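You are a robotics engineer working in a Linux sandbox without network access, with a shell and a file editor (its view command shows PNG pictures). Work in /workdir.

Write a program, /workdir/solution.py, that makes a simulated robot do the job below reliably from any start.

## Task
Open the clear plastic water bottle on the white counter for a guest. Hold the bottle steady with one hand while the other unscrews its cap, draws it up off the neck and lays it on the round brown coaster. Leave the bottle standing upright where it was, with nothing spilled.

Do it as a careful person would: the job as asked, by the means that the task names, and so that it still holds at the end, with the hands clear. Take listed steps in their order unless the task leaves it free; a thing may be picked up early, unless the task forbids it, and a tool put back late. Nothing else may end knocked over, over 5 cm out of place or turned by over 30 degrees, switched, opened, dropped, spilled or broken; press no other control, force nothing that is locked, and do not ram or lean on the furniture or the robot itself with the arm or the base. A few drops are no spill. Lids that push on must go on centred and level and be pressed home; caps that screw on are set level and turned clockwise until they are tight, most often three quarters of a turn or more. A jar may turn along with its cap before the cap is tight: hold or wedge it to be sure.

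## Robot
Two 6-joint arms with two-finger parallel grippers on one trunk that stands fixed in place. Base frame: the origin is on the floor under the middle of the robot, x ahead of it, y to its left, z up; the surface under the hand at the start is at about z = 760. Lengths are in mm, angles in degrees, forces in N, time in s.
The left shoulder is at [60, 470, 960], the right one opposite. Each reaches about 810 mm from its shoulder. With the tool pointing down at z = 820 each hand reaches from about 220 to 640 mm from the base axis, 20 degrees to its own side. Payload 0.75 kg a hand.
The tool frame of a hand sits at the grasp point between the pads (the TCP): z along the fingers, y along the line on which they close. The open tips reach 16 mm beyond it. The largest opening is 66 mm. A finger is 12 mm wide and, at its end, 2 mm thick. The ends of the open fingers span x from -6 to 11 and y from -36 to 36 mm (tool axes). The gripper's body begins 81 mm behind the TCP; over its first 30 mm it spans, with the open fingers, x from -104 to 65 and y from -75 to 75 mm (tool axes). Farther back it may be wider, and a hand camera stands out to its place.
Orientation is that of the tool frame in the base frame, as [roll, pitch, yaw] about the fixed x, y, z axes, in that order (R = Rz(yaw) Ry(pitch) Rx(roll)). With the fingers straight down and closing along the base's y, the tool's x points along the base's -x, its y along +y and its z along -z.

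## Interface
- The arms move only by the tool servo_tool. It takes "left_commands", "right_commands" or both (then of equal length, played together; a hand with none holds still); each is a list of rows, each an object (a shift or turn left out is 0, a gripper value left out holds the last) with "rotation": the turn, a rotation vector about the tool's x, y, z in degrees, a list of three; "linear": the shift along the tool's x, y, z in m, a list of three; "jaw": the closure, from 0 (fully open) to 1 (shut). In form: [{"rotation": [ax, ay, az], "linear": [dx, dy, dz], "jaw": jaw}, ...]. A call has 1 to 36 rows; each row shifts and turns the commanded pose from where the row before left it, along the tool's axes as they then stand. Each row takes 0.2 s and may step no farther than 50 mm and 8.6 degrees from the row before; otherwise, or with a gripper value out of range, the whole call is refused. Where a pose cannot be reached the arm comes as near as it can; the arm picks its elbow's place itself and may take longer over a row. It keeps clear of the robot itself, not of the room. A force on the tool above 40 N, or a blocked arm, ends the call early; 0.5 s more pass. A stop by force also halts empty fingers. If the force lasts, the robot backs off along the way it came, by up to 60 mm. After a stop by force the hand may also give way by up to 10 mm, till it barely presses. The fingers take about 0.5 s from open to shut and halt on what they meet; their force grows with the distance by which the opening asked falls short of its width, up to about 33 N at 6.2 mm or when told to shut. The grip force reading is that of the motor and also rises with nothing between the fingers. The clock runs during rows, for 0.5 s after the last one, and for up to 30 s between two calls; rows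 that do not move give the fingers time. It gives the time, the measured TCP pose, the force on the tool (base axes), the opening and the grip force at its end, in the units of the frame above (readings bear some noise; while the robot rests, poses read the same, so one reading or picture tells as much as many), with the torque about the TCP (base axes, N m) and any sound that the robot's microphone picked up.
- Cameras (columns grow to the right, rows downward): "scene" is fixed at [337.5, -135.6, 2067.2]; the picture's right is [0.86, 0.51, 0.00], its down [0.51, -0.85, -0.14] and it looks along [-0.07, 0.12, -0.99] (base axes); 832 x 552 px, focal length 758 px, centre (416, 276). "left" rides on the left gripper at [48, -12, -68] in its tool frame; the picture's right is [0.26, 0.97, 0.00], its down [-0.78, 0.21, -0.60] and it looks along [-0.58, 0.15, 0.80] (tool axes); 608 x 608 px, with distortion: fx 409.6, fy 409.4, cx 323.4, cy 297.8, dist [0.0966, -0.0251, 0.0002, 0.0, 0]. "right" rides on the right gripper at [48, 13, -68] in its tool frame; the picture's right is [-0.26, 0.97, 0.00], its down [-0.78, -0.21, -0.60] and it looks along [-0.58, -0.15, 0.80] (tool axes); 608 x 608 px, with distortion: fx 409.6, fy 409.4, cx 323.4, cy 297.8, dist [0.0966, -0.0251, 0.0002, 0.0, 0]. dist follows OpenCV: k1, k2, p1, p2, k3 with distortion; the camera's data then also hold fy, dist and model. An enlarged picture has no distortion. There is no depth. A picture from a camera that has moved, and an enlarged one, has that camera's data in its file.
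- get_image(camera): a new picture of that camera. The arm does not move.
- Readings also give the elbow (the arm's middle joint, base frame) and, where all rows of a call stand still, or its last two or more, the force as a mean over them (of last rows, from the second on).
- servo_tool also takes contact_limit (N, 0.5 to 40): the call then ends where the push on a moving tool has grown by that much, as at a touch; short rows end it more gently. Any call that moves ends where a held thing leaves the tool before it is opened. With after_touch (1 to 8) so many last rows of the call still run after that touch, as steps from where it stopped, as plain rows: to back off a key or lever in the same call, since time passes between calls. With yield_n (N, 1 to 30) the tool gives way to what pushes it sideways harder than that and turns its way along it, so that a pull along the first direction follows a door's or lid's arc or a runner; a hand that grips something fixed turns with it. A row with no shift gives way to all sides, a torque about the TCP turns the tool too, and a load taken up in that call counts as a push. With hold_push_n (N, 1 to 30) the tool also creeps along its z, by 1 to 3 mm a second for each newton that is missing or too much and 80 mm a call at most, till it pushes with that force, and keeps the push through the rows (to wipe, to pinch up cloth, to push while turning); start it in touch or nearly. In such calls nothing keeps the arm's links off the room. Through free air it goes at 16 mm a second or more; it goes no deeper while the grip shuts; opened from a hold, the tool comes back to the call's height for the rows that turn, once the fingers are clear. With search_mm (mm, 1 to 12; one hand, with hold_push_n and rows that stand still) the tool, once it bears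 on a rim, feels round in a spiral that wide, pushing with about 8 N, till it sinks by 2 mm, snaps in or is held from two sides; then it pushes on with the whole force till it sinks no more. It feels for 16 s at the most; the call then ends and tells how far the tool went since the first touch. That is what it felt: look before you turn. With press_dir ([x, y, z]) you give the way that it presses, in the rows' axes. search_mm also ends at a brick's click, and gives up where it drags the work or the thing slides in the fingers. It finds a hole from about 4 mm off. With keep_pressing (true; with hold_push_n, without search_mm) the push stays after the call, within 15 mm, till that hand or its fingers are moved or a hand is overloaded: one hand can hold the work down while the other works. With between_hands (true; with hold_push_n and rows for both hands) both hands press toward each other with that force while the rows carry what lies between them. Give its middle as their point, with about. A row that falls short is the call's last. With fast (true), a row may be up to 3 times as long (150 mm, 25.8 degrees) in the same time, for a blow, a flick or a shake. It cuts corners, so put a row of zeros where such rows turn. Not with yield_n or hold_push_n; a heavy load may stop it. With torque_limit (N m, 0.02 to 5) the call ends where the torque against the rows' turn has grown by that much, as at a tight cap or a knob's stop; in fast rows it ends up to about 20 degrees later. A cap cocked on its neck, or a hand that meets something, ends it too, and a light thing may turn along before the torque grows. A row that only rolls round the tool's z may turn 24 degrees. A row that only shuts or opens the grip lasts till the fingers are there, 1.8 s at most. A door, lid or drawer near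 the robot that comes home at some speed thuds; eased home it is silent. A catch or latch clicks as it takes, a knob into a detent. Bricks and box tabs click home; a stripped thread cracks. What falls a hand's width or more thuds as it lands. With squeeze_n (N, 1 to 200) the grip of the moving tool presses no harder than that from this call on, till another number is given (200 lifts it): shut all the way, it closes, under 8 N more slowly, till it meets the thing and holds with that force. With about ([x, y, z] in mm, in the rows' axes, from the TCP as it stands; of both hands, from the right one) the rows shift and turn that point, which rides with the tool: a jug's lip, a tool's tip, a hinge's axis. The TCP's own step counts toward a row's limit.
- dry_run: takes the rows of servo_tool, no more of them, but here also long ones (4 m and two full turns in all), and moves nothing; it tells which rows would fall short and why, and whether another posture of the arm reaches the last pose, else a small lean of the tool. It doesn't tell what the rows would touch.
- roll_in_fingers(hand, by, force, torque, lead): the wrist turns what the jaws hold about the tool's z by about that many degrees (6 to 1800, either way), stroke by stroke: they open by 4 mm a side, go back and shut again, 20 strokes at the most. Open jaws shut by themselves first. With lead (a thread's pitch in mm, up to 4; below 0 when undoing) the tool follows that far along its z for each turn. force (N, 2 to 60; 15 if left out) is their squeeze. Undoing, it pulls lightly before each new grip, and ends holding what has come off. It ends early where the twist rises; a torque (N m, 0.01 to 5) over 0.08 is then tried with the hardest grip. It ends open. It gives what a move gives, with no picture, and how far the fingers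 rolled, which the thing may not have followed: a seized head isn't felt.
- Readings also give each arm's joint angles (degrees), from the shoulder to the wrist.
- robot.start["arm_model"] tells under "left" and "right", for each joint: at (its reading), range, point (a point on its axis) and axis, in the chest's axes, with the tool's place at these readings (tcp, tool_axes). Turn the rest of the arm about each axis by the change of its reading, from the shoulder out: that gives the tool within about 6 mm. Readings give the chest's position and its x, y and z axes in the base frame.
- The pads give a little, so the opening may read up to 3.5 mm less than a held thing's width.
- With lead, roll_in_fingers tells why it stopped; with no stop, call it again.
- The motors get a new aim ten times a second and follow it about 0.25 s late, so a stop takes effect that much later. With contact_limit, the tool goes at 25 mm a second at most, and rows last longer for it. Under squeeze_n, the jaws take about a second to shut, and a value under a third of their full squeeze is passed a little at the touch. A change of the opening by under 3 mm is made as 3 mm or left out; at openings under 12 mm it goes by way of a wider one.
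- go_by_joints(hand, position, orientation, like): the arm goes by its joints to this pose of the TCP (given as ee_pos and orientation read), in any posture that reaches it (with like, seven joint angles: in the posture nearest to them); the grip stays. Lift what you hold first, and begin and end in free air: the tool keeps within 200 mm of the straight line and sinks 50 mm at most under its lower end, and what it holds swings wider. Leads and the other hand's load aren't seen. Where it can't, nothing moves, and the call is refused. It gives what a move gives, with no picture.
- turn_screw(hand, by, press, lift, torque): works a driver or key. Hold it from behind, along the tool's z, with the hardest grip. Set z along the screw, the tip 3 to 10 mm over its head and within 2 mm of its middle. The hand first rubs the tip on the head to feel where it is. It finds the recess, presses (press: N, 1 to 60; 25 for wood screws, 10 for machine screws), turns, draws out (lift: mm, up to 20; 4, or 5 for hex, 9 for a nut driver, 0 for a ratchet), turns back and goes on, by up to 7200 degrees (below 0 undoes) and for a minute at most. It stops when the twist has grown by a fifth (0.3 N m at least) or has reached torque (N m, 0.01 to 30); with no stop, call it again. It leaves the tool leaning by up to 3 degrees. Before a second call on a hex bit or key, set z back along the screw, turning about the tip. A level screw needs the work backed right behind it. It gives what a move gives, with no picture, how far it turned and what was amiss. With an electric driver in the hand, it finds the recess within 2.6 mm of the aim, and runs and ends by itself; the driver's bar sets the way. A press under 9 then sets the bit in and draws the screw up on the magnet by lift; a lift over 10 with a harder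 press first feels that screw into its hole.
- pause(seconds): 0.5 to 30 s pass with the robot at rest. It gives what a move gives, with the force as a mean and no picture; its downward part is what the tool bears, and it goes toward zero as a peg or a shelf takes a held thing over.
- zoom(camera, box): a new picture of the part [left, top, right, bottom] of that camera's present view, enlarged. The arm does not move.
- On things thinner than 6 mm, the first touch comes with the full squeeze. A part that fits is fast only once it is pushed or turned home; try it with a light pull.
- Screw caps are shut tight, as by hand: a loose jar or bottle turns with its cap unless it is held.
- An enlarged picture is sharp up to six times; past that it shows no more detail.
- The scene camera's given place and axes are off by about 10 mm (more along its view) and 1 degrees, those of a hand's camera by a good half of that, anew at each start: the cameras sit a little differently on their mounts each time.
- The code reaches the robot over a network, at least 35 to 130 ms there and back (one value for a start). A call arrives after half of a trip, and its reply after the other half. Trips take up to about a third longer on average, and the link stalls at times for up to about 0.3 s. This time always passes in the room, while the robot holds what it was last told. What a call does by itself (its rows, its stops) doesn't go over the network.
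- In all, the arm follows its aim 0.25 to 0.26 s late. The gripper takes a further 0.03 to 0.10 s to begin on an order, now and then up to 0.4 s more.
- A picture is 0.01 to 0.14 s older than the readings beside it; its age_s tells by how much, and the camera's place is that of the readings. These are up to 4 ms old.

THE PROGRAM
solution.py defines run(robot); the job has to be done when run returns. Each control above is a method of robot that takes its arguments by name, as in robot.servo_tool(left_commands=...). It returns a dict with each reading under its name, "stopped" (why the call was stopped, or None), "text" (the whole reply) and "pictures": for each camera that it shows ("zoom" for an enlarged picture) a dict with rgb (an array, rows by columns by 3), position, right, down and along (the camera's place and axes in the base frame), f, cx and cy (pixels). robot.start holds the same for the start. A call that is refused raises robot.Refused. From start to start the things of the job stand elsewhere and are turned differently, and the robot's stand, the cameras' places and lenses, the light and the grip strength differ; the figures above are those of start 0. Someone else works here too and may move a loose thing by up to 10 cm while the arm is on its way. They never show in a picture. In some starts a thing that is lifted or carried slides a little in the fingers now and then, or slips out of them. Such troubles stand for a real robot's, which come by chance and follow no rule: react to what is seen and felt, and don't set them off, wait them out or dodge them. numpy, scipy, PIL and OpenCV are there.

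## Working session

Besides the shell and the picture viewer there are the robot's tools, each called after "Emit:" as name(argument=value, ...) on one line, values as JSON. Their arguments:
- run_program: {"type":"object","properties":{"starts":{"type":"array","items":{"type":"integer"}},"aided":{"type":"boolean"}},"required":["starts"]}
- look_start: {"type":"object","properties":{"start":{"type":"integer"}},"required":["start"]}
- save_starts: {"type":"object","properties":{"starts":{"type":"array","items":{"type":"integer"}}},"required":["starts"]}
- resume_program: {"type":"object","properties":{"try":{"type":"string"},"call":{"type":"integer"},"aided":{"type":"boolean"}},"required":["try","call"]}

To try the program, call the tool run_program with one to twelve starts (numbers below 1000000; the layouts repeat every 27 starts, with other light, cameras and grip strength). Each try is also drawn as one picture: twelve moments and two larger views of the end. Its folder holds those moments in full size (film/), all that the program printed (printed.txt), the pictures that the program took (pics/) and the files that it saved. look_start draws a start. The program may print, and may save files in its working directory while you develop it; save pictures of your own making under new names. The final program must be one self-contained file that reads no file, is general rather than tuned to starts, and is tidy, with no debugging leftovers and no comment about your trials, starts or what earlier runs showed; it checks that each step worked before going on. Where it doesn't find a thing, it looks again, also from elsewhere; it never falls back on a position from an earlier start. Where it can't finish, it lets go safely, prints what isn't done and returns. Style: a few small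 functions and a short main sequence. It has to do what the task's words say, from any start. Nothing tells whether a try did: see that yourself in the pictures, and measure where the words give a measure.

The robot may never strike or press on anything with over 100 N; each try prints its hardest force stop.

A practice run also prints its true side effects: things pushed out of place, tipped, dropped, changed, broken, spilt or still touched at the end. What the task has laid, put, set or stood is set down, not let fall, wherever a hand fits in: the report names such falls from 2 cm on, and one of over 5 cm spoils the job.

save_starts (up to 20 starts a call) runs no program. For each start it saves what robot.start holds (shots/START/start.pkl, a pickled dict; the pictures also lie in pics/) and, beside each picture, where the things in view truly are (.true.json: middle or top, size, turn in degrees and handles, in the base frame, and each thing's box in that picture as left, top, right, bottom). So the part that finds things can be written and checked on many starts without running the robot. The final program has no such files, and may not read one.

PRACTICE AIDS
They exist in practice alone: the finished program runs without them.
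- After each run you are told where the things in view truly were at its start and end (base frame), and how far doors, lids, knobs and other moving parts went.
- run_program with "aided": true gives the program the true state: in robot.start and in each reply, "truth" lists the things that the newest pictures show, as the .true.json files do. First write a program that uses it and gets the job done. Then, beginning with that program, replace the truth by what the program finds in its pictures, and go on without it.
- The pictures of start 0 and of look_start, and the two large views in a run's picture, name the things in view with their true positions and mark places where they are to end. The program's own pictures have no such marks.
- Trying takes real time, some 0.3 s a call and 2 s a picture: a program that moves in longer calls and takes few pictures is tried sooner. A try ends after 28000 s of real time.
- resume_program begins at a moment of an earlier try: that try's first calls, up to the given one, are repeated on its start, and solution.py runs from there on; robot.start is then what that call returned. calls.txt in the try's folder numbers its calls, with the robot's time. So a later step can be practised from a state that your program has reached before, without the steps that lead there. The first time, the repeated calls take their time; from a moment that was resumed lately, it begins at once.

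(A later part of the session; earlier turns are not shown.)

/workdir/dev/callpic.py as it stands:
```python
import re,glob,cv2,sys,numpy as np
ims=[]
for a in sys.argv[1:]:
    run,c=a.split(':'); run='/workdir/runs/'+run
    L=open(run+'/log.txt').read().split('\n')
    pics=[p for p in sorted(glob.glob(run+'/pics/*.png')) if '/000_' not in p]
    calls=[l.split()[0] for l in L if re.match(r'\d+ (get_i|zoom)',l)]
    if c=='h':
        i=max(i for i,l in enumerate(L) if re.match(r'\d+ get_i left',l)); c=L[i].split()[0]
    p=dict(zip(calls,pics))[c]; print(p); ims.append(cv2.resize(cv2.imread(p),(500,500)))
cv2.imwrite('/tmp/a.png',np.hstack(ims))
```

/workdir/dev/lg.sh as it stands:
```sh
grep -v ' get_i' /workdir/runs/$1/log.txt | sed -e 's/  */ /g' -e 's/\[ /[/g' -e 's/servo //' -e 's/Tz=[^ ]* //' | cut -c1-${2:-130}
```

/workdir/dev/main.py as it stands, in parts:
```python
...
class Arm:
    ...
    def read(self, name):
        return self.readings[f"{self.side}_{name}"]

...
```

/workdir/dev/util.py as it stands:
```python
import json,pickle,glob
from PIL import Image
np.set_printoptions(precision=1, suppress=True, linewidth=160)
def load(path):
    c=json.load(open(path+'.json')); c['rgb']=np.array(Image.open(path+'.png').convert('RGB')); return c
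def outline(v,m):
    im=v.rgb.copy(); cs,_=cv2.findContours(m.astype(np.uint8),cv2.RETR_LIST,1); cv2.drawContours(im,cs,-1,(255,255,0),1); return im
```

```bash
cd /workdir && sh dev/lg.sh 022_start1151 200 | grep -v -e fit_cap -e "way_down None" | sed -n '12,48p;92,140p'
```

```text
 # find_coaster None
 # find_cap None
 # fit_rim ([445.9 121.7 752.2], 0.889)
 # find_coaster [438.8 129.2 766. ]
 # survey ([317.8 185.2 976. ], [438.8 129.2 766. ])
 # share_out (left, right)
10 go_by left t=10 p=[254.7 297.9 1088.1] F=[11 -4 2] j=[-78 -62] o=66.0 g=0.0 | w [316 182 866] y-99 t0 | l [316 182 970] y-99 t0 
 # plan_swing (50, [48.5 58.5 68.5 78.5 88.5])
11 rx17 (l z1087.4 w66.0) t=14 p=[272.9 65.1 1041.3] F=[-4 -14 -2] j=[-1 27] o=66.0 g=0.0 | w [316 182 866] y-99 t0 | l [316 182 970] y-99 t0 
13 lx2 t=15 p=[267.4 274. 1090.3] F=[-8 6 -3] j=[-69 -53] o=66.0 g=0.1 (r z1041.0 w66.0) | w [316 182 866] y-99 t0 | l [316 182 970] y-99 t0 
 # plan_swing (55, [43.3 55.8 68.3 80.8 93.3])
14 rx1 (l z1090.4 w66.0) t=16 p=[273.6 70.7 1034.6] F=[4 13 2] j=[0 19] o=66.0 g=0.1 | w [316 182 866] y-99 t0 | l [316 182 970] y-99 t0 
16 lx1 t=17 p=[273.2 272.6 1088.5] F=[-11 0 -1] j=[-68 -53] o=66.0 g=0.1 (r z1034.3 w66.0) | w [316 182 866] y-99 t0 | l [316 182 970] y-99 t0 
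17 lx5 t=18 p=[281.3 263.7 979.1] F=[3 2 8] j=[-46 -78] o=66.0 g=0.1 (r z1033.9 w66.0) | w [316 182 866] y-99 t0 | l [316 182 970] y-99 t0 
19 lx9 t=21 p=[288.4 215.6 924.4] F=[-4 5 6] j=[-27 -90] o=66.0 g=0.1 (r z1033.7 w66.0) | w [316 182 866] y-99 t0 | l [316 182 970] y-99 t0 
20 lx1 t=22 p=[293.2 211.3 921.7] F=[-4 5 -3] j=[-27 -88] o=66.0 g=0.0 (r z1033.7 w66.0) | w [316 182 866] y-99 t0 | l [316 182 970] y-99 t0 
22 lx5 t=23 p=[311.9 181.3 923.3] F=[-3 5 -6] j=[-23 -82] o=66.0 g=0.1 (r z1033.6 w66.0) | w [316 182 866] y-99 t0 | l [316 182 970] y-99 t0 
24 lx2 jaw=1.00 t=24 p=[312.7 180.7 923.7] F=[-3 6 0] j=[-22 -82] o=45.8 g=32.5 (r z1033.7 w66.0) | w [316 181 867] y-99 t0 | l [315 181 970] y-99 t0 
 # plan_swing (55, [43.1 55.6 68.1 80.6 93.1])
25 rx5 (l z923.7 w45.8) t=26 p=[270.4 132. 1012.6] F=[-3 -20 -2] j=[-52 41] o=66.0 g=0.1 | w [316 181 867] y-99 t0 | l [315 180 970] y-99 t0 
 # plan_swing (50, [47.8 57.8 67.8 77.8 87.8])
27 rx2 (l z923.7 w45.8) t=27 p=[274.8 130.7 1017.3] F=[-4 -21 -5] j=[-36 44] o=66.0 g=0.0 | w [316 181 867] y-99 t0 | l [315 180 970] y-99 t0 
29 rx2 (l z923.7 w45.8) t=28 p=[300.7 155.7 999.2] F=[-6 -22 -2] j=[-33 45] o=66.0 g=0.0 | w [316 181 867] y-99 t0 | l [315 180 970] y-99 t0 
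31 rx2 (l z923.7 w45.8) t=29 p=[306.8 156. 977.9] F=[8 27 0] j=[-21 38] o=66.0 g=0.1 | w [316 181 867] y-99 t0 | l [315 180 970] y-99 t0 
33 rx2 (l z923.7 w45.8) t=31 p=[310.8 153.3 977.9] F=[9 27 2] j=[-4 34] o=66.0 g=0.0 | w [316 181 867] y-99 t0 | l [315 180 970] y-99 t0 
35 rx2 (l z923.8 w45.8) t=32 p=[314.5 149.4 982. ] F=[-6 -9 -7] j=[13 36] o=66.0 g=0.1 | w [316 181 867] y-99 t0 | l [315 180 970] y-99 t0 
37 rx2 (l z923.7 w45.8) t=33 p=[320. 148.4 1000.4] F=[-14 -24 -4] j=[26 44] o=66.0 g=0.0 | w [316 181 867] y-99 t0 | l [315 180 970] y-99 t0 
39 rx7 (l z923.7 w45.8) t=35 p=[300.9 154.9 994.3] F=[-6 -25 -4] j=[-34 43] o=66.0 g=0.0 | w [316 181 867] y-99 t0 | l [315 180 970] y-99 t0 
40 rx4 (l z923.7 w45.8) t=36 p=[314.4 171.6 973.3] F=[-8 -29 -4] j=[-31 45] o=66.0 g=0.1 | w [316 181 867] y-99 t0 | l [315 180 970] y-99 t0 
42 rx6 (l z923.7 w45.8) t=38 p=[316. 173.1 975.8] F=[-8 -29 -4] j=[-30 46] o=66.0 g=0.0 | w [316 181 867] y-99 t1 | l [315 180 970] y-99 t1 
44 rx2 jaw=1.00 (l z923.7 w45.8) t=40 p=[317.2 173.3 976.1] F=[-1 -6 3] j=[-30 46] o=30.5 g=32.0 | w [316 181 867] y-99 t0 | l [315 180 970] y-99 t1 
45 rx12 (l z924.0 w45.6) t=43 p=[319.4 173.3 982.2] F=[-14 -25 -4] j=[27 43] o=30.5 g=31.7 | w [314 179 867] y-99 t1 | l [315 180 971] y-59 t1 
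46 rx2 jaw=0.00 (l z924.0 w45.6) t=44 p=[320.3 173. 982.4] F=[-12 -24 -3] j=[27 43] o=65.5 g=0.1 | w [315 179 867] y-99 t0 | l [315 180 971] y-58 t0 
47 rx3 (l z924.0 w45.6) t=45 p=[319.3 157.1 975.9] F=[14 28 2] j=[28 42] o=65.5 g=0.1 | w [315 179 867] y-99 t0 | l [315 180 971] y-58 t0 
48 rx7 (l z924.0 w45.6) t=47 p=[301. 151.1 1014.8] F=[-5 -23 -4] j=[-35 44] o=65.5 g=0.1 | w [315 179 867] y-99 t0 | l [315 180 971] y-58 t0 
49 rx6 (l z924.0 w45.6) t=49 p=[313.3 172.3 979.4] F=[-8 -29 -3] j=[-31 46] o=65.5 g=0.2 | w [315 179 867] y-99 t0 | l [315 180 971] y-58 t0 
51 rx6 (l z924.0 w45.6) t=51 p=[318.6 170.2 975.6] F=[-8 -29 -4] j=[-31 44] o=65.5 g=0.0 | w [315 179 867] y-99 t0 | l [315 180 971] y-58 t0 
 # TROUBLE there is no way down for the cap
 # TROUBLE there is no way down for the cap
 # TROUBLE there is no way down for the cap
99 rx12 hold_push_n=2 (l z925.3 w44.7) t=122 p=[318.7 176.6 993.7] F=[6 10 7] j=[26 44] o=30.5 g=32.4 | w [316 178 867] y-99 t2 | l [315 185 985] y-177 t3 
100 rx5 hold_push_n=2 (l z925.5 w44.7) t=124 p=[319.5 177.8 988.3] F=[6 9 7] j=[27 42] o=30.5 g=32.0 | w [316 178 867] y-98 t3 | l [315 187 980] y-177 t2 
101 rx5 hold_push_n=2 (l z925.5 w44.7) t=126 p=[319.5 177.9 988.3] F=[12 21 11] j=[27 42] o=30.5 g=32.0 | w [316 178 867] y-98 t3 | l [315 187 980] y-177 t2 
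102 rx2 jaw=0.00 (l z925.5 w44.7) t=127 p=[318.9 176.4 982.4] F=[2 2 4] j=[27 42] o=66.0 g=0.0 | w [316 178 867] y-98 t3 | l [275 249 767] y-56 t180 heard: thud
103 rx8 (l z925.5 w44.7) t=129 p=[315.9 128. 1043.2] F=[13 24 2] j=[27 47] o=66.0 g=0.0 | w [316 178 867] y-98 t3 | l [275 249 766] y-56 t180 
104 rx2 (l z925.5 w44.7) t=130 p=[313.8 125.4 1096.6] F=[-9 -13 -9] j=[24 56] o=66.0 g=0.0 | w [316 178 867] y-98 t3 | l [275 249 766] y-56 t180 
105 go_by right t=132 p=[399.6 -467.6 1026.5] F=[15 2 3] j=[0 85] o=66.0 g=0.0 | w [316 178 867] y-98 t2 | l [275 249 766] y-56 t180 
106 lx2 jaw=0.00 t=133 p=[313.1 179.6 925.5] F=[0 0 -2] j=[-22 -82] o=65.7 g=0.0 (r z1026.6 w66.0) | w [316 173 866] y-98 t0 | l [275 249 766] y-56 t180 
107 lx8 t=135 p=[279.5 237.6 959.2] F=[7 -5 -12] j=[-34 -78] o=65.7 g=0.1 (r z1026.5 w66.0) | w [316 173 866] y-98 t0 | l [275 249 766] y-56 t180 
109 lx6 t=137 p=[277.6 238.2 1088.9] F=[4 -2 -10] j=[-56 -42] o=65.7 g=0.0 (r z1026.5 w66.0) | w [316 173 866] y-98 t0 | l [275 249 766] y-56 t180 
110 go_by left t=141 p=[291.9 302.6 1135.6] F=[-8 7 -10] j=[0 104] o=65.7 g=0.2 | w [316 173 866] y-98 t0 | l [275 249 766] y-56 t180 
```

```bash
cd /workdir && ls runs/022_start1151/pics | head -30; python3 - <<'E'
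import cv2,glob,numpy as np
p=sorted(glob.glob('/workdir/runs/022_start1151/pics/*scene.png'))
print(p)
ims=[cv2.imread(x) for x in p[:4]]
while len(ims)<4: ims.append(ims[-1]*0)
cv2.imwrite('/tmp/a.png',np.vstack([np.hstack(ims[:2]),np.hstack(ims[2:])]))
E
```

```text
000_left.json
000_left.png
000_right.json
000_right.png
000_scene.json
000_scene.png
001_scene.json
001_scene.png
002_zoom.json
002_zoom.png
003_left.json
003_left.png
004_right.json
004_right.png
007_scene.json
007_scene.png
008_zoom.json
008_zoom.png
009_left.json
009_left.png
013_right.json
013_right.png
016_right.json
016_right.png
019_left.json
019_left.png
023_left.json
023_left.png
025_left.json
025_left.png
['/workdir/runs/022_start1151/pics/000_scene.png', '/workdir/runs/022_start1151/pics/001_scene.png', '/workdir/runs/022_start1151/pics/007_scene.png']
```

View /tmp/a.png

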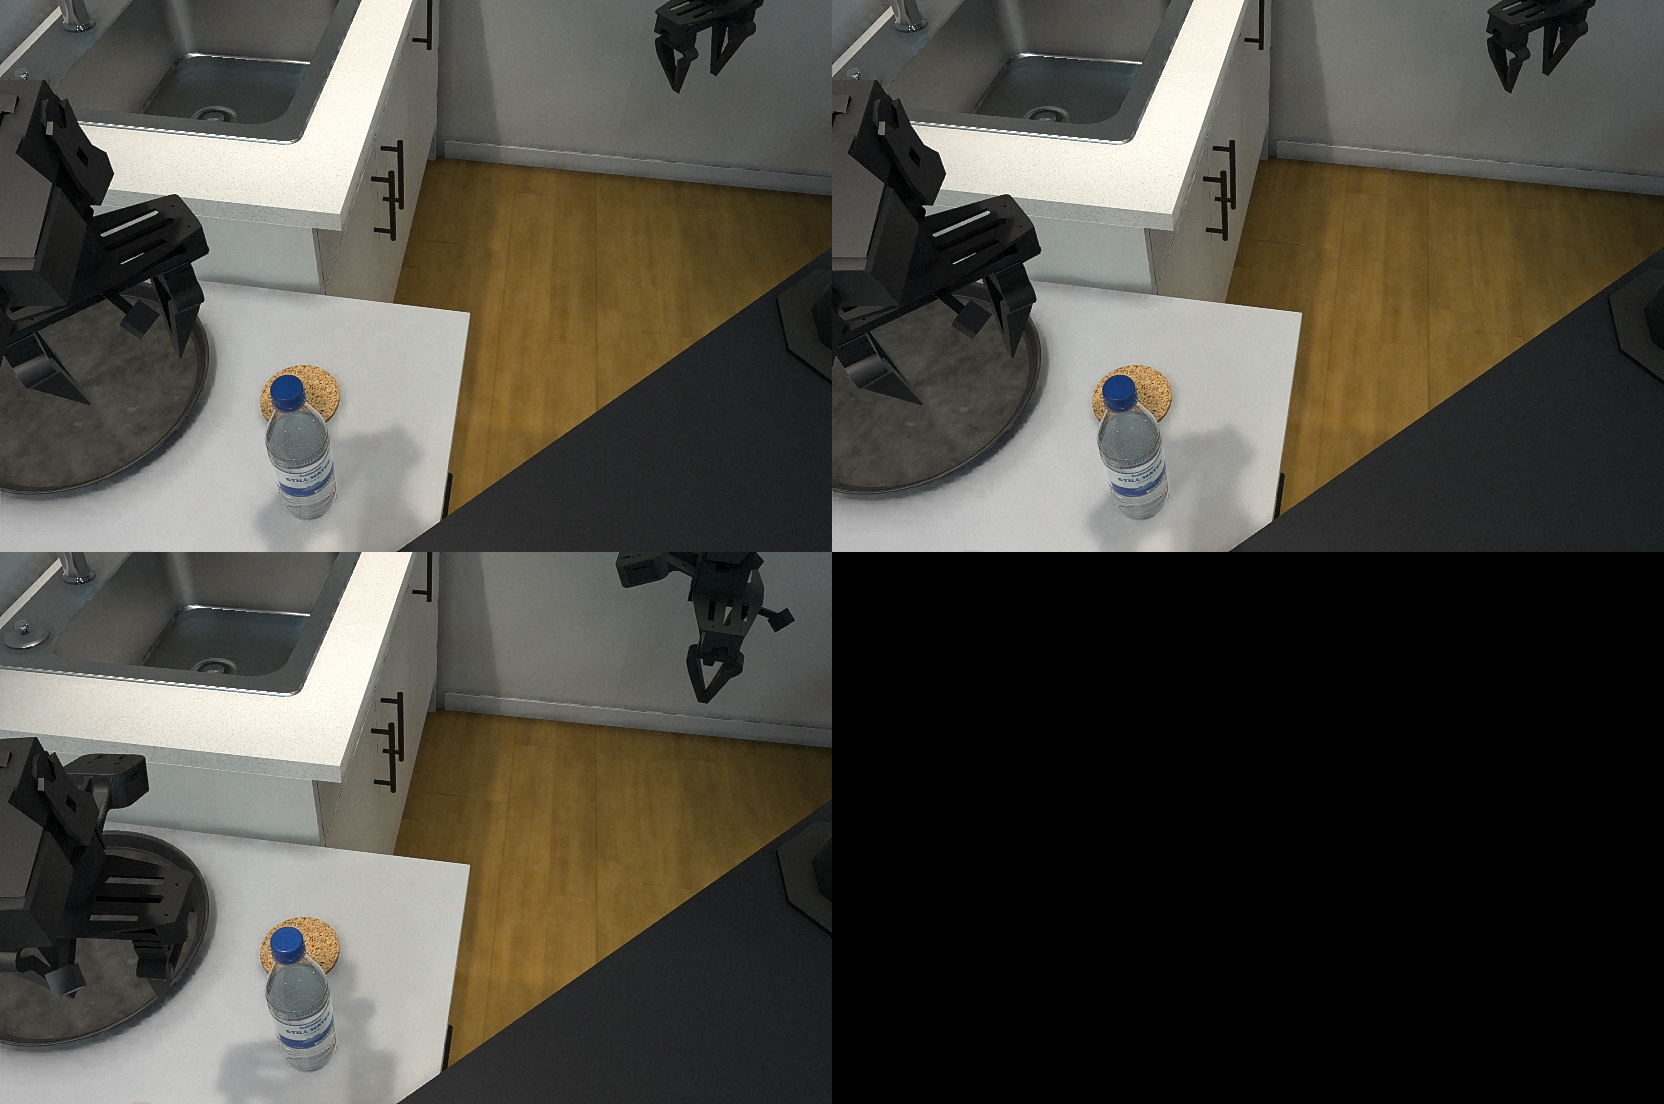

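```bash
cd /workdir && grep -h "^9[3-6] " runs/022_start1148/log.txt | cut -c80-700; grep -B3 "plan_swing" runs/022_start1151/log.txt | grep fit_cap | tail -2; cat dev/e6.py | head -40; sh dev/lg.sh 022_start1094 200 | grep -v fit_cap | grep -A14 "dry_r" | head -30;  sh dev/lg.sh 022_start1175 200 | grep -v fit_cap | grep -A14 "dry_r" | head -30
```

```text
 would fall short: row 1, 2 (row 1: the arm would meet the robot's body; short by 8.0 mm and 0.0 degrees; no clear posture reaches the last pose from here)
 would fall short: row 1, 2 (row 1: the arm would meet the robot's body; short by 9.0 mm and 0.0 degrees; no clear posture reaches the last pose from here; it does with the tool turned by [-19.0, 19.0, -14.0] degrees about the base axes)
 would fall short: row 1, 2 (row 1: the arm would meet the robot's body; short by 9.0 mm and 0.0 degrees; no clear posture reaches the last pose from here; it does with the tool turned by [-9.0, 9.0, -7.0] degrees about the base axes)
is in reach
   # fit_cap ([324.2 176.9 969.1], [-2.4 -1.7  0. ], 0.00319)
   # fit_cap ([324.2 176.9 969.1], [-2.3 -1.7  0. ], 0.00349)

def run(robot):
    import re
    readings = dict(robot.start)
    arm = Arm(robot, "right", readings)
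    for y in (-113, -269):
        for lean in (0, 10, 20, 30, 40):
            line = f"y {y} lean {lean}: "
            for az in (-60, -30, 0, 30, 60, 75, 90, 110):
                top = np.array([400., y, 779 - 15])
                pos, axes = grip_pose(top, LEVEL, az, lean)
                first = arm.rows([(at_height(pos, 1000), axes), (pos, axes)], 150, 30)
                rows = first + [{"linear": (axes.T @ [-0.01, 0, 0]).tolist()}] * 22
                t = robot.dry_run(right_commands=rows)["text"]
                m = re.search(r"short: row (\d+).*?: (.*?);", t)
                line += f" {az}:{'ok' if not m else str(400 - 10 * (int(m[1]) - len(first))) + ('b' if 'body' in m[2] else 's' if 'stretch' in m[2] else 'p')}"
            print(line)
78 dry_r rx13 | w [411 133 867] y45 t0 | l [414 131 1010] y-43 t1 right hand would fall short: row 13 (row 13: the arm would meet the robot's body; short by 52.0 mm and 0.0 degrees; no clear posture r
79 dry_r rx13 | w [411 133 867] y45 t0 | l [414 131 1010] y-43 t1 right hand would fall short: row 13 (row 13: the arm would meet the robot's body; short by 50.0 mm and 0.0 degrees; no clear posture r
80 dry_r rx13 | w [411 133 867] y45 t0 | l [414 131 1010] y-43 t1 right hand would fall short: row 11, 12, 13 (row 11: the arm would meet the robot's body; short by 20.0 mm and 0.0 degrees; no clear p
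81 dry_r rx13 | w [411 133 867] y45 t0 | l [414 131 1010] y-43 t1 right hand would fall short: row 11, 12, 13 (row 11: the arm would meet the robot's body; short by 10.0 mm and 0.0 degrees; no clear p
82 dry_r rx13 | w [411 133 867] y45 t0 | l [414 131 1010] y-43 t1 right hand would fall short: row 13 (row 13: the arm would meet the robot's body; short by 27.0 mm and 0.0 degrees; no clear posture r
83 dry_r rx12 | w [411 133 867] y45 t0 | l [414 131 1010] y-43 t1 right hand would fall short: row 12 (row 12: the arm would meet the robot's body; short by 46.0 mm and 0.0 degrees; no clear posture r
84 dry_r rx13 | w [411 133 867] y45 t0 | l [414 131 1010] y-43 t1 every row is in reach
 # way_down (93.8, 40)
85 rx22 (l z926.1 w44.4) t=103 p=[276. -375.7 1050. ] F=[12 0 1] j=[41 90] o=30.4 g=27.8 | w [412 133 867] y45 t1 | l [272 -376 1034] y-36 t15 
86 rx8 (l z926.1 w44.4) t=105 p=[270.9 -374.2 866. ] F=[1 -2 6] j=[48 56] o=30.4 g=29.2 | w [412 133 867] y45 t1 | l [266 -370 855] y-34 t15 
 # fit_rim ([294.4 -273. 765.6], 1)
 # find_coaster [294.4 -273. 765.6]
88 dry_r rx2 | w [412 133 867] y45 t1 | l [266 -369 855] y-34 t15 every row is in reach
89 rx5 (l z926.1 w44.4) t=106 p=[290.2 -278.7 807. ] F=[-9 -4 6] j=[72 42] o=30.4 g=29.0 | w [412 133 867] y45 t1 | l [285 -272 798] y-34 t14 
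90 rx12 hold_push_n=2 (l z926.1 w44.4) t=110 p=[290.9 -277.5 797.1] F=[-8 -3 8] j=[75 41] o=30.4 g=28.9 | w [412 133 867] y45 t1 | l [286 -271 788] y-34 t14 
91 rx5 hold_push_n=2 (l z926.2 w44.4) t=111 p=[291. -277.4 792.9] F=[-8 -2 7] j=[76 41] o=30.4 g=28.8 | w [412 133 867] y45 t1 | l [286 -270 784] y-34 t14 
92 rx5 hold_push_n=2 (l z926.2 w44.4) t=113 p=[291. -277.3 788.4] F=[-7 -2 7] j=[77 41] o=30.4 g=28.1 | w [412 133 867] y45 t1 | l [286 -270 780] y-34 t14 
93 rx5 hold_push_n=2 (l z926.2 w44.4) t=114 p=[291.1 -277.3 785.1] F=[-6 -2 8] j=[78 40] o=30.4 g=28.1 | w [412 133 867] y45 t1 | l [286 -270 777] y-34 t14 
94 rx5 hold_push_n=2 (l z926.1 w44.4) t=116 p=[291.9 -276.9 783.9] F=[-6 -3 9] j=[79 40] o=30.4 g=29.0 | w [412 133 867] y45 t1 | l [288 -269 776] y-34 t13 
95 rx2 jaw=0.35 (l z926.2 w44.4) t=117 p=[292.3 -276.9 783.2] F=[-4 -3 8] j=[79 40] o=43.2 g=0.1 | w [412 133 867] y45 t1 | l [288 -267 772] y-35 t0 
96 rx5 (l z926.2 w44.4) t=118 p=[290.5 -278.9 819.1] F=[8 1 -11] j=[68 43] o=43.2 g=0.0 | w [412 133 867] y45 t1 | l [286 -267 772] y-35 t0 
97 rx2 jaw=0.00 (l z926.1 w44.4) t=120 p=[290.2 -278.6 819.6] F=[9 2 -11] j=[68 43] o=66.0 g=0.0 | w [412 133 867] y45 t1 | l [286 -267 772] y-35 t0 
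98 rx8 (l z926.1 w44.4) t=122 p=[291. -322.2 907.4] F=[0 1 -10] j=[49 60] o=66.0 g=0.0 | w [412 133 867] y45 t1 | l [286 -267 772] y-35 t0 
99 rx8 (l z926.1 w44.4) t=124 p=[296. -326.1 1090.1] F=[2 1 -8] j=[40 89] o=66.0 g=0.0 | w [412 133 867] y45 t1 | l [286 -267 772] y-35 t0 
100 go_by right t=126 p=[287. -44.1 1073.5] F=[-11 -21 -10] j=[0 107] o=66.0 g=0.0 | w [412 133 867] y45 t1 | l [286 -267 772] y-35 t0 
101 lx2 jaw=0.00 t=128 p=[403.1 127. 925.9] F=[-1 0 3] j=[-20 -65] o=65.5 g=0.1 (r z1073.6 w66.0) | w [411 133 866] y45 t0 | l [286 -267 772] y-35 t0 
102 lx8 t=130 p=[366.3 184.3 954.2] F=[8 -7 -8] j=[-27 -64] o=65.5 g=0.0 (r z1073.6 w66.0) | w [411 133 866] y45 t0 | l [286 -267 772] y-35 t0 
75 dry_r rx12 | w [414 135 867] y47 t0 | l [415 133 1016] y-42 t2 right hand would fall short: row 12 (row 12: the arm would meet the robot's body; short by 10.0 mm and 0.0 degrees; no clear posture r
76 dry_r rx13 | w [414 135 867] y47 t0 | l [415 133 1016] y-42 t2 right hand would fall short: row 13 (row 13: the arm would meet the robot's body; short by 13.0 mm and 0.0 degrees; no clear posture r
77 dry_r rx13 | w [414 135 867] y47 t0 | l [415 133 1016] y-42 t2 right hand would fall short: row 12, 13 (row 12: the arm can't take that pose from this posture; short by 35.0 mm and 0.0 degrees; no 
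78 dry_r rx13 | w [414 135 867] y47 t0 | l [415 133 1017] y-42 t2 right hand would fall short: row 13 (row 13: the arm would meet the robot's body; short by 7.0 mm and 0.0 degrees; no clear posture re
79 dry_r rx13 | w [414 135 867] y47 t0 | l [415 133 1017] y-42 t2 every row is in reach
 # way_down (74.2, 40)
80 rx22 (l z928.2 w42.6) t=103 p=[252. -354.8 1057.8] F=[11 0 4] j=[42 79] o=30.2 g=32.9 | w [414 135 867] y47 t0 | l [249 -353 1040] y-52 t19 
81 rx8 (l z928.3 w42.6) t=106 p=[252.9 -349. 865.4] F=[0 -3 8] j=[66 43] o=30.2 g=33.1 | w [414 135 867] y47 t0 | l [250 -339 855] y-51 t17 
 # fit_rim ([293.1 -278.9 767.6], 0.861)
 # find_coaster [293.1 -278.9 767.6]
83 dry_r rx2 | w [414 135 867] y47 t0 | l [250 -339 854] y-51 t17 every row is in reach
84 rx4 (l z928.3 w42.6) t=107 p=[286.7 -287.7 809.4] F=[-8 -4 8] j=[97 33] o=30.2 g=33.0 | w [414 135 867] y47 t0 | l [285 -275 802] y-52 t17 
85 rx12 hold_push_n=2 (l z928.3 w42.6) t=110 p=[288.5 -286.8 798.7] F=[-5 -2 7] j=[101 33] o=30.2 g=33.2 | w [414 135 867] y47 t0 | l [288 -273 792] y-52 t17 
86 rx5 hold_push_n=2 (l z928.3 w42.6) t=112 p=[288.1 -286.8 794.3] F=[-6 -2 7] j=[103 33] o=30.2 g=32.2 | w [414 135 867] y47 t0 | l [288 -273 788] y-52 t17 
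87 rx5 hold_push_n=2 (l z928.3 w42.6) t=113 p=[288.2 -286.7 790.6] F=[-5 -1 8] j=[105 34] o=30.2 g=33.0 | w [414 135 867] y47 t0 | l [288 -273 784] y-52 t17 
88 rx5 hold_push_n=2 (l z928.3 w42.6) t=115 p=[288. -286.8 786.2] F=[-5 -2 8] j=[106 34] o=30.2 g=33.3 | w [414 135 867] y47 t0 | l [288 -273 780] y-52 t17 
89 rx5 hold_push_n=2 (l z928.3 w42.6) t=116 p=[288.5 -286.2 782.6] F=[-8 -4 11] j=[108 34] o=30.2 g=32.7 | w [414 135 867] y47 t0 | l [289 -272 777] y-52 t17 
90 rx5 hold_push_n=2 (l z928.3 w42.6) t=118 p=[289. -285.8 782.5] F=[-6 -1 8] j=[108 34] o=30.2 g=32.8 | w [414 135 867] y47 t0 | l [289 -272 777] y-52 t17 
91 rx2 jaw=0.35 (l z928.3 w42.6) t=119 p=[289.3 -285.8 782.6] F=[-3 1 8] j=[108 34] o=43.2 g=0.0 | w [414 135 867] y47 t0 | l [291 -268 772] y-53 t0 
92 rx5 (l z928.3 w42.6) t=121 p=[286.3 -287.3 819.4] F=[5 3 -12] j=[90 33] o=43.2 g=0.1 | w [414 135 867] y47 t0 | l [291 -268 772] y-53 t0 
93 rx2 jaw=0.00 (l z928.3 w42.6) t=122 p=[286.3 -287.3 819.5] F=[7 2 -10] j=[90 33] o=66.1 g=0.1 | w [414 135 867] y47 t0 | l [291 -268 772] y-53 t0 
94 rx8 (l z928.3 w42.6) t=124 p=[273.5 -331.2 907.8] F=[3 1 -11] j=[53 48] o=66.1 g=0.0 | w [414 135 867] y47 t0 | l [291 -268 772] y-53 t0 
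95 rx8 (l z928.3 w42.6) t=126 p=[276.8 -333.6 1089.9] F=[3 2 -7] j=[38 79] o=66.1 g=0.0 | w [414 135 867] y47 t0 | l [291 -268 772] y-53 t0 
96 go_by right t=129 p=[290.9 -10.5 1070.1] F=[-6 -14 -6] j=[0 119] o=66.1 g=0.1 | w [414 135 867] y47 t0 | l [291 -268 772] y-53 t0 
97 lx2 jaw=0.00 t=130 p=[404.9 127.2 927. ] F=[-1 -2 2] j=[-16 -68] o=65.5 g=0.1 (r z1072.2 w66.1) | w [414 135 866] y47 t0 | l [291 -268 772] y-53 t0 
```

```bash
cd /workdir && python3 dev/callpic.py 022_start1148:92 022_start1148:99 022_start1094:87 022_start1175:82 && python3 - <<'E'
import json,glob,cv2,numpy as np,re
exec(open('/workdir/dev/main.py').read())
print(open('/workdir/dev/replay.py').read())
E
```

```text
/workdir/runs/022_start1148/pics/112_right.png
/workdir/runs/022_start1148/pics/120_right.png
/workdir/runs/022_start1094/pics/103_right.png
/workdir/runs/022_start1175/pics/098_right.png
exec(open('/workdir/dev/main.py').read()); exec(open('/workdir/dev/util.py').read())
def eye_of(run,side):
    s=int(run.split('start')[1]); st=pickle.load(open(f'/workdir/shots/{s%27}/start.pkl','rb'))
    pic=load(f'/workdir/runs/{run}/pics/000_{side}')
    nom=np.array([48,-12.5 if side=='left' else 12.5,-68.])
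    st0=st['pictures'][side]; pos=np.array(st[side+'_ee_pos']); R=Rotation.from_euler('xyz',st[side+'_orientation'],degrees=True).as_matrix()
    v0=View(st0); p0,A0=R.T@(v0.place-pos),R.T@v0.axes
    shift,twist=fit_fingers(View(pic,p0,A0))
    return (p0,A0),(twist.T@(p0-shift),twist.T@A0)
_e={}
def rview(run,name):
    side=name.split('_')[1]; pic=load(f'/workdir/runs/{run}/pics/{name}'); v=View(pic)
    if side not in('left','right'): return v,None
    if (run,side) not in _e: _e[run,side]=eye_of(run,side)
    (p0,A0),(p1,A1)=_e[run,side]
    R=v.axes@np.linalg.inv(A0); pos=v.place-R@p0
    return View(pic,pos+R@p1,R@A1),(pos,R)
```

View /tmp/a.png

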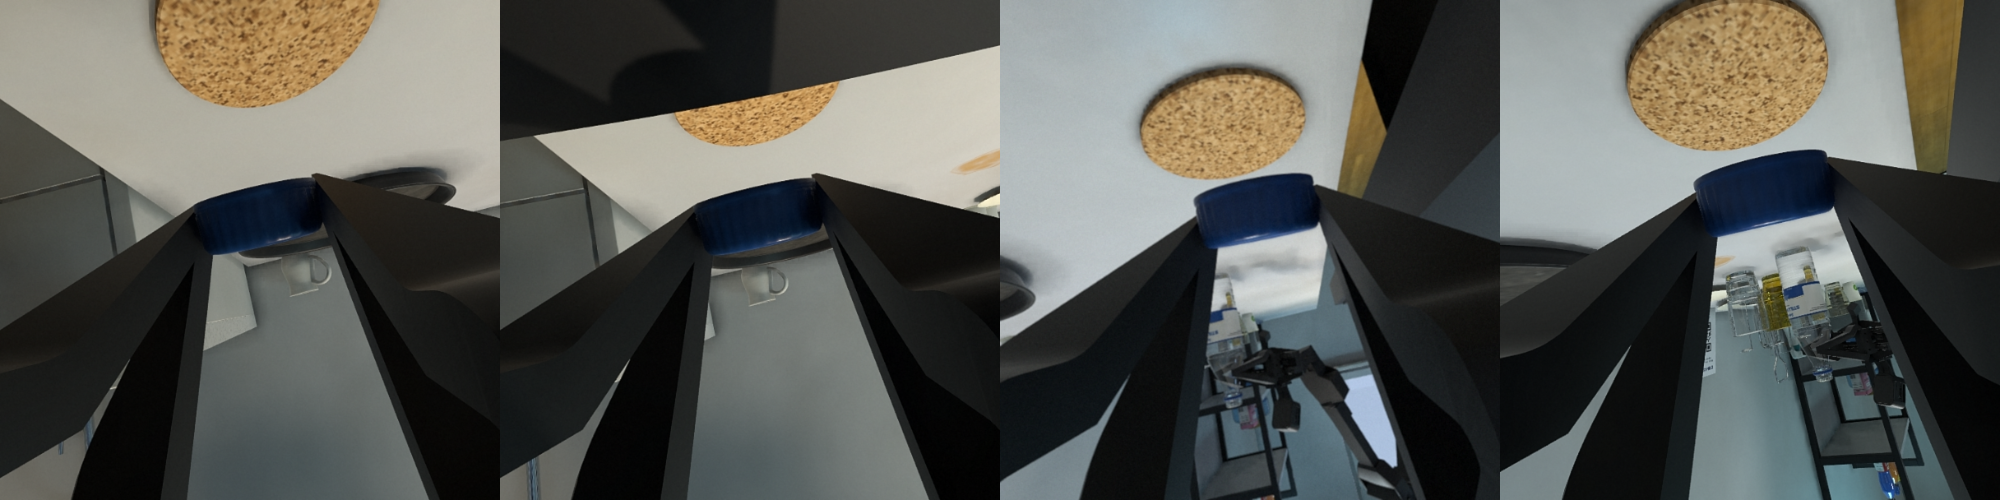

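```bash
cd /workdir && for s in 823 831; do sh dev/lg.sh 021_start$s 260 | grep -v fit_cap | grep -A14 -m1 "hold_push" | cut -c1-250; grep -c STOP runs/021_start$s/log.txt;  sh dev/lg.sh 021_start$s 300 | grep STOP | head -4; cat runs/021_start$s/printed.txt | tail -8; done
```

```text
72 lx15 hold_push_n=2 t=100 p=[339.3 115.3 993.3] F=[-4 6 -7] o=30.3 g=32.9 (r z936.9 w42.8) | w [337 106 867] y63 t2 | l [338 111 983] y14 t1 
73 lx15 hold_push_n=2 t=104 p=[340.3 115.1 1010.1] F=[-2 0 -9] o=30.3 g=32.7 (r z936.6 w42.8) | w [338 106 867] y63 t2 | l [339 111 1000] y14 t1 
74 lx2 t=105 p=[340.7 114.6 1041.3] F=[0 0 -9] o=30.3 g=32.8 (r z936.6 w42.8) | w [338 106 867] y63 t2 | l [339 110 1031] y13 t1 
75 rx2 jaw=0.00 (l z1042.6 w30.3) t=106 p=[311.4 112.7 936.2] F=[-1 0 3] o=65.8 g=0.0 | w [337 102 866] y63 t0 | l [339 110 1033] y13 t1 
76 rx8 (l z1043.9 w30.3) t=108 p=[296.1 49.2 946.7] F=[6 13 -10] o=65.8 g=0.1 | w [337 102 866] y63 t0 | l [339 110 1034] y13 t1 
78 rx6 (l z1044.4 w30.3) t=110 p=[297.1 47.9 1088.2] F=[0 0 -10] o=65.8 g=0.1 | w [337 102 866] y63 t0 | l [339 110 1035] y13 t1 
 # REFUSED go_by_joints it found no way there; nothing moved
80 dry_r lx9 | w [337 102 866] y63 t0 | l [339 110 1035] y13 t1 left hand would fall short: row 6, 7, 8, 9 (row 6: the arm would meet the other arm; short by 50.0 mm and 0.0 degrees; another posture of the arm reaches the last pose)
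81 dry_r lx9 | w [337 102 866] y63 t0 | l [339 110 1035] y13 t1 left hand would fall short: row 6, 7, 8, 9 (row 6: the arm would meet the other arm; short by 50.0 mm and 0.0 degrees; another posture of the arm reaches the last pose)
82 dry_r lx9 | w [337 102 866] y63 t0 | l [339 110 1035] y13 t1 left hand would fall short: row 5, 6, 7, 8, 9 (row 5: the arm would meet the other arm; short by 3.0 mm and 0.0 degrees; another posture of the arm reaches the last pose)
83 dry_r lx10 | w [337 102 866] y63 t0 | l [339 110 1035] y13 t1 left hand would fall short: row 7, 8, 9, 10 (row 7: the arm would meet the other arm; short by 48.0 mm and 0.0 degrees; another posture of the arm reaches the last pose)
84 dry_r lx8 | w [337 102 866] y63 t0 | l [339 110 1035] y13 t1 left hand would fall short: row 4, 5, 6, 7, 8 (row 4: the arm would meet the other arm; short by 13.0 mm and 2.0 degrees; another posture of the arm reaches the last pose)
85 dry_r lx8 | w [337 102 866] y63 t0 | l [339 110 1035] y13 t1 left hand would fall short: row 5, 6, 7, 8 (row 5: the arm would meet the other arm; short by 35.0 mm and 0.0 degrees; another posture of the arm reaches the last pose)
86 dry_r lx8 | w [337 102 866] y63 t0 | l [339 110 1035] y13 t1 left hand would fall short: row 5, 6, 7, 8 (row 5: the arm would meet the other arm; short by 34.0 mm and 0.0 degrees; another posture of the arm reaches the last pose)
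87 dry_r lx8 | w [337 102 866] y63 t0 | l [339 110 1035] y13 t1 left hand would fall short: row 5, 6, 7, 8 (row 5: the arm would meet the other arm; short by 32.0 mm and 0.0 degrees; another posture of the arm reaches the last pose)
10
93 lx11 t=114 p=[321.1 53.2 1053.9] F=[5 -5 -1] o=30.3 g=33.0 (r z1098.0 w65.8) | w [337 102 866] y63 t0 | l [321 46 1049] y-22 t11 STOP stopped in row 11 (left hand): the force on the tool passed its limit at 40 N (the readings are from after the stop) (hand on the other arm); the commanded pose is
107 lx6 t=117 p=[316.1 43.3 1047.6] F=[7 -9 3] o=30.3 g=33.0 (r z1094.8 w65.6) | w [337 102 866] y63 t0 | l [316 36 1043] y-28 t13 STOP stopped in row 6 (left hand): the force on the tool passed its limit at 40 N (the readings are from after the stop) (hand on the other arm); the commanded pose is n
137 lx6 t=120 p=[318.8 46.9 1048.7] F=[5 -12 7] o=30.3 g=33.2 (r z1093.0 w65.6) | w [337 102 866] y63 t0 | l [319 40 1043] y-22 t13 STOP stopped in row 5 (left hand): the force on the tool passed its limit at 40 N (the readings are from after the stop) (hand on the other arm); the commanded pose is 
168 lx5 t=125 p=[310.4 40.4 1040.7] F=[3 -7 3] o=30.3 g=33.0 (r z1091.1 w65.8) | w [337 102 866] y63 t0 | l [311 33 1036] y-30 t12 STOP stopped in row 5 (left hand): the force on the tool passed its limit at 40 N (the readings are from after the stop) (hand on the other arm); the commanded pose is n
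[168] trouble: the left arm was stopped (stopped in row 5 (left hand): the force on the tool passed its limit at 40 N (the readings are from after the stop) (hand on the other arm); the commanded pose is now the measured one)
[199] trouble: the left arm was stopped (stopped in row 5 (left hand): the force on the tool passed its limit at 40 N (the readings are from after the stop) (hand on the other arm); the commanded pose is now the measured one)
[229] trouble: the left arm was stopped (stopped in row 5 (left hand): the force on the tool passed its limit at 40 N (the readings are from after the stop) (hand on the other arm); the commanded pose is now the measured one)
[259] trouble: the left arm was stopped (stopped in row 5 (left hand): the force on the tool passed its limit at 40 N (the readings are from after the stop) (hand on the other arm); the commanded pose is now the measured one)
[290] trouble: the left arm was stopped (stopped in row 5 (left hand): the force on the tool passed its limit at 40 N (the readings are from after the stop) (hand on the other arm); the commanded pose is now the measured one)
[321] trouble: the left arm was stopped (stopped in row 5 (left hand): the force on the tool passed its limit at 40 N (the readings are from after the stop) (hand on the other arm); the commanded pose is now the measured one)
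[324] trouble: the left arm was stopped (stopped in row 8 (left hand): the force on the tool passed its limit at 40 N (the readings are from after the stop) (hand on the other arm); the commanded pose is now the measured one)
Not done: the cap is not on the coaster, as the left arm was stopped (stopped in row 5 (left hand): the force on the tool passed its limit at 40 N (the readings are from after the stop) (hand on the other arm); the commanded pose is now the measured one).
66 lx15 hold_push_n=2 t=97 p=[314.7 134.1 995.9] F=[-1 3 -8] o=30.6 g=32.0 (r z930.6 w43.2) | w [309 127 867] y-124 t1 | l [308 130 983] y179 t1 
67 lx15 hold_push_n=2 t=101 p=[315.2 133. 1012.6] F=[1 -1 -8] o=30.6 g=32.0 (r z930.6 w43.2) | w [309 127 867] y-124 t1 | l [308 129 1000] y179 t0 
68 lx2 t=102 p=[315.7 132.1 1041.8] F=[2 0 -8] o=30.6 g=31.8 (r z930.6 w43.2) | w [309 127 867] y-124 t1 | l [309 127 1029] y179 t1 
69 rx2 jaw=0.00 (l z1043.1 w30.6) t=103 p=[301.3 127. 929.1] F=[2 2 2] o=66.0 g=0.1 | w [309 124 866] y-124 t0 | l [309 127 1031] y179 t1 
70 rx8 (l z1043.8 w30.6) t=105 p=[287.1 60. 947.2] F=[6 13 -8] o=66.0 g=0.1 | w [309 124 866] y-124 t0 | l [309 127 1032] y179 t1 
72 rx6 (l z1044.6 w30.6) t=107 p=[288.5 62.6 1088. ] F=[-1 0 -9] o=66.0 g=0.0 | w [309 124 866] y-124 t0 | l [309 127 1032] y179 t1 
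 # REFUSED go_by_joints it found no way there; nothing moved
74 dry_r lx8 | w [309 124 866] y-124 t0 | l [309 127 1032] y179 t1 left hand would fall short: row 4, 5, 6, 7, 8 (row 4: the arm would meet the other arm; short by 13.0 mm and 0.0 degrees; another posture of the arm reaches the last pose)
75 dry_r lx9 | w [309 124 866] y-124 t0 | l [309 127 1032] y179 t1 left hand would fall short: row 4, 5, 6, 7, 8, 9 (row 4: the arm would meet the other arm; short by 6.0 mm and 0.0 degrees; another posture of the arm reaches the last pose)
76 dry_r lx9 | w [309 124 866] y-124 t0 | l [309 127 1032] y179 t1 left hand would fall short: row 3, 4, 5, 6, 7, 8, 9 (row 3: the arm would meet the other arm; short by 10.0 mm and 1.0 degrees; another posture of the arm reaches the last pose)
77 dry_r lx10 | w [309 124 866] y-124 t0 | l [309 127 1033] y179 t1 left hand would fall short: row 5 (row 5: the arm is stretched; short by 4.0 mm and 3.0 degrees; another posture of the arm reaches the last pose)
78 dry_r lx7 | w [309 124 866] y-124 t0 | l [309 127 1033] y179 t1 left hand would fall short: row 4, 5, 6, 7 (row 4: the arm would meet the other arm; short by 76.0 mm and 0.0 degrees; another posture of the arm reaches the last pose)
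79 dry_r lx8 | w [309 124 866] y-124 t0 | l [309 127 1033] y179 t1 left hand would fall short: row 4, 5, 6, 7, 8 (row 4: the arm would meet the other arm; short by 42.0 mm and 3.0 degrees; another posture of the arm reaches the last pose)
80 dry_r lx8 | w [309 124 866] y-124 t0 | l [309 127 1033] y179 t1 left hand would fall short: row 3, 4, 5, 6, 7, 8 (row 3: the arm would meet the other arm; short by 7.0 mm and 1.0 degrees; another posture of the arm reaches the last pose)
81 dry_r lx9 | w [309 124 866] y-124 t0 | l [309 127 1033] y179 t1 left hand would fall short: row 5, 8, 9 (row 5: the arm is stretched; short by 10.0 mm and 8.0 degrees; another posture of the arm reaches the last pose)
5
83 lx7 t=110 p=[299.8 88.6 1059.3] F=[-2 -4 1] o=30.6 g=31.5 (r z1093.6 w65.9) | w [309 124 866] y-124 t0 | l [294 84 1047] y174 t9 STOP stopped in row 7 (right hand): the force on the tool passed its limit at 40 N (the readings are from after the stop) (hand on the other arm); the commanded pose is
89 lx7 t=118 p=[381.5 14.5 988.3] F=[-17 16 -10] o=30.6 g=31.2 (r z1034.6 w66.0) | w [309 124 866] y-124 t0 | l [380 8 984] y61 t6 STOP stopped in row 6 (left hand): the force on the tool passed its limit at 43 N (the readings are from after the stop) (hand on the other arm); the commanded pose is n
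91 lx20 t=119 p=[382.1 15.3 1027.3] F=[-19 17 -10] o=30.6 g=31.8 (r z1064.3 w65.9) | w [309 124 866] y-124 t0 | l [380 8 1023] y61 t5 STOP stopped in row 5 (left hand): the force on the tool passed its limit at 40 N (the readings are from after the stop) (hand on the other arm); the commanded pose i
93 lx18 t=123 p=[346.5 27.1 1036.5] F=[-3 5 -1] o=30.6 g=32.5 (r z1067.0 w65.9) | w [309 124 866] y-124 t0 | l [344 22 1031] y134 t1 STOP stopped in row 15 (left hand): the force on the tool passed its limit at 40 N (the readings are from after the stop) (hand on the other arm); the commanded pose i
[91] trouble: the left arm was stopped (stopped in row 5 (left hand): the force on the tool passed its limit at 40 N (the readings are from after the stop) (hand on the other arm); the commanded pose is now the measured one)
[93] trouble: the left arm was stopped (stopped in row 15 (left hand): the force on the tool passed its limit at 40 N (the readings are from after the stop) (hand on the other arm); the commanded pose is now the measured one)
[98] trouble: the left arm was stopped (stopped in row 14 (left hand): the arm was blocked (hand on the other arm); the commanded pose is now the measured one)
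[134] trouble: there is no way down for the cap
[170] trouble: there is no way down for the cap
[206] trouble: there is no way down for the cap
[242] trouble: there is no way down for the cap
Not done: the cap is not on the coaster, as there is no way down for the cap.
```

```bash
cd /workdir && python3 - <<'E'
import re,glob,numpy as np
n=0
for f in sorted(glob.glob('runs/*/log.txt')):
    W=[np.array(m.split(),float) for m in re.findall(r'\| w \[(.*?)\]',open(f).read())]
    if len(W)<10: continue
    n+=1
    d=np.linalg.norm(np.diff(np.array(W)[:,:2],axis=0),axis=1)
    if d.max()>20: print(f,d.argmax(),d.max())
print(n)
E
```

```text
runs/005_start26/log.txt 54 135.35139452550905
104
```

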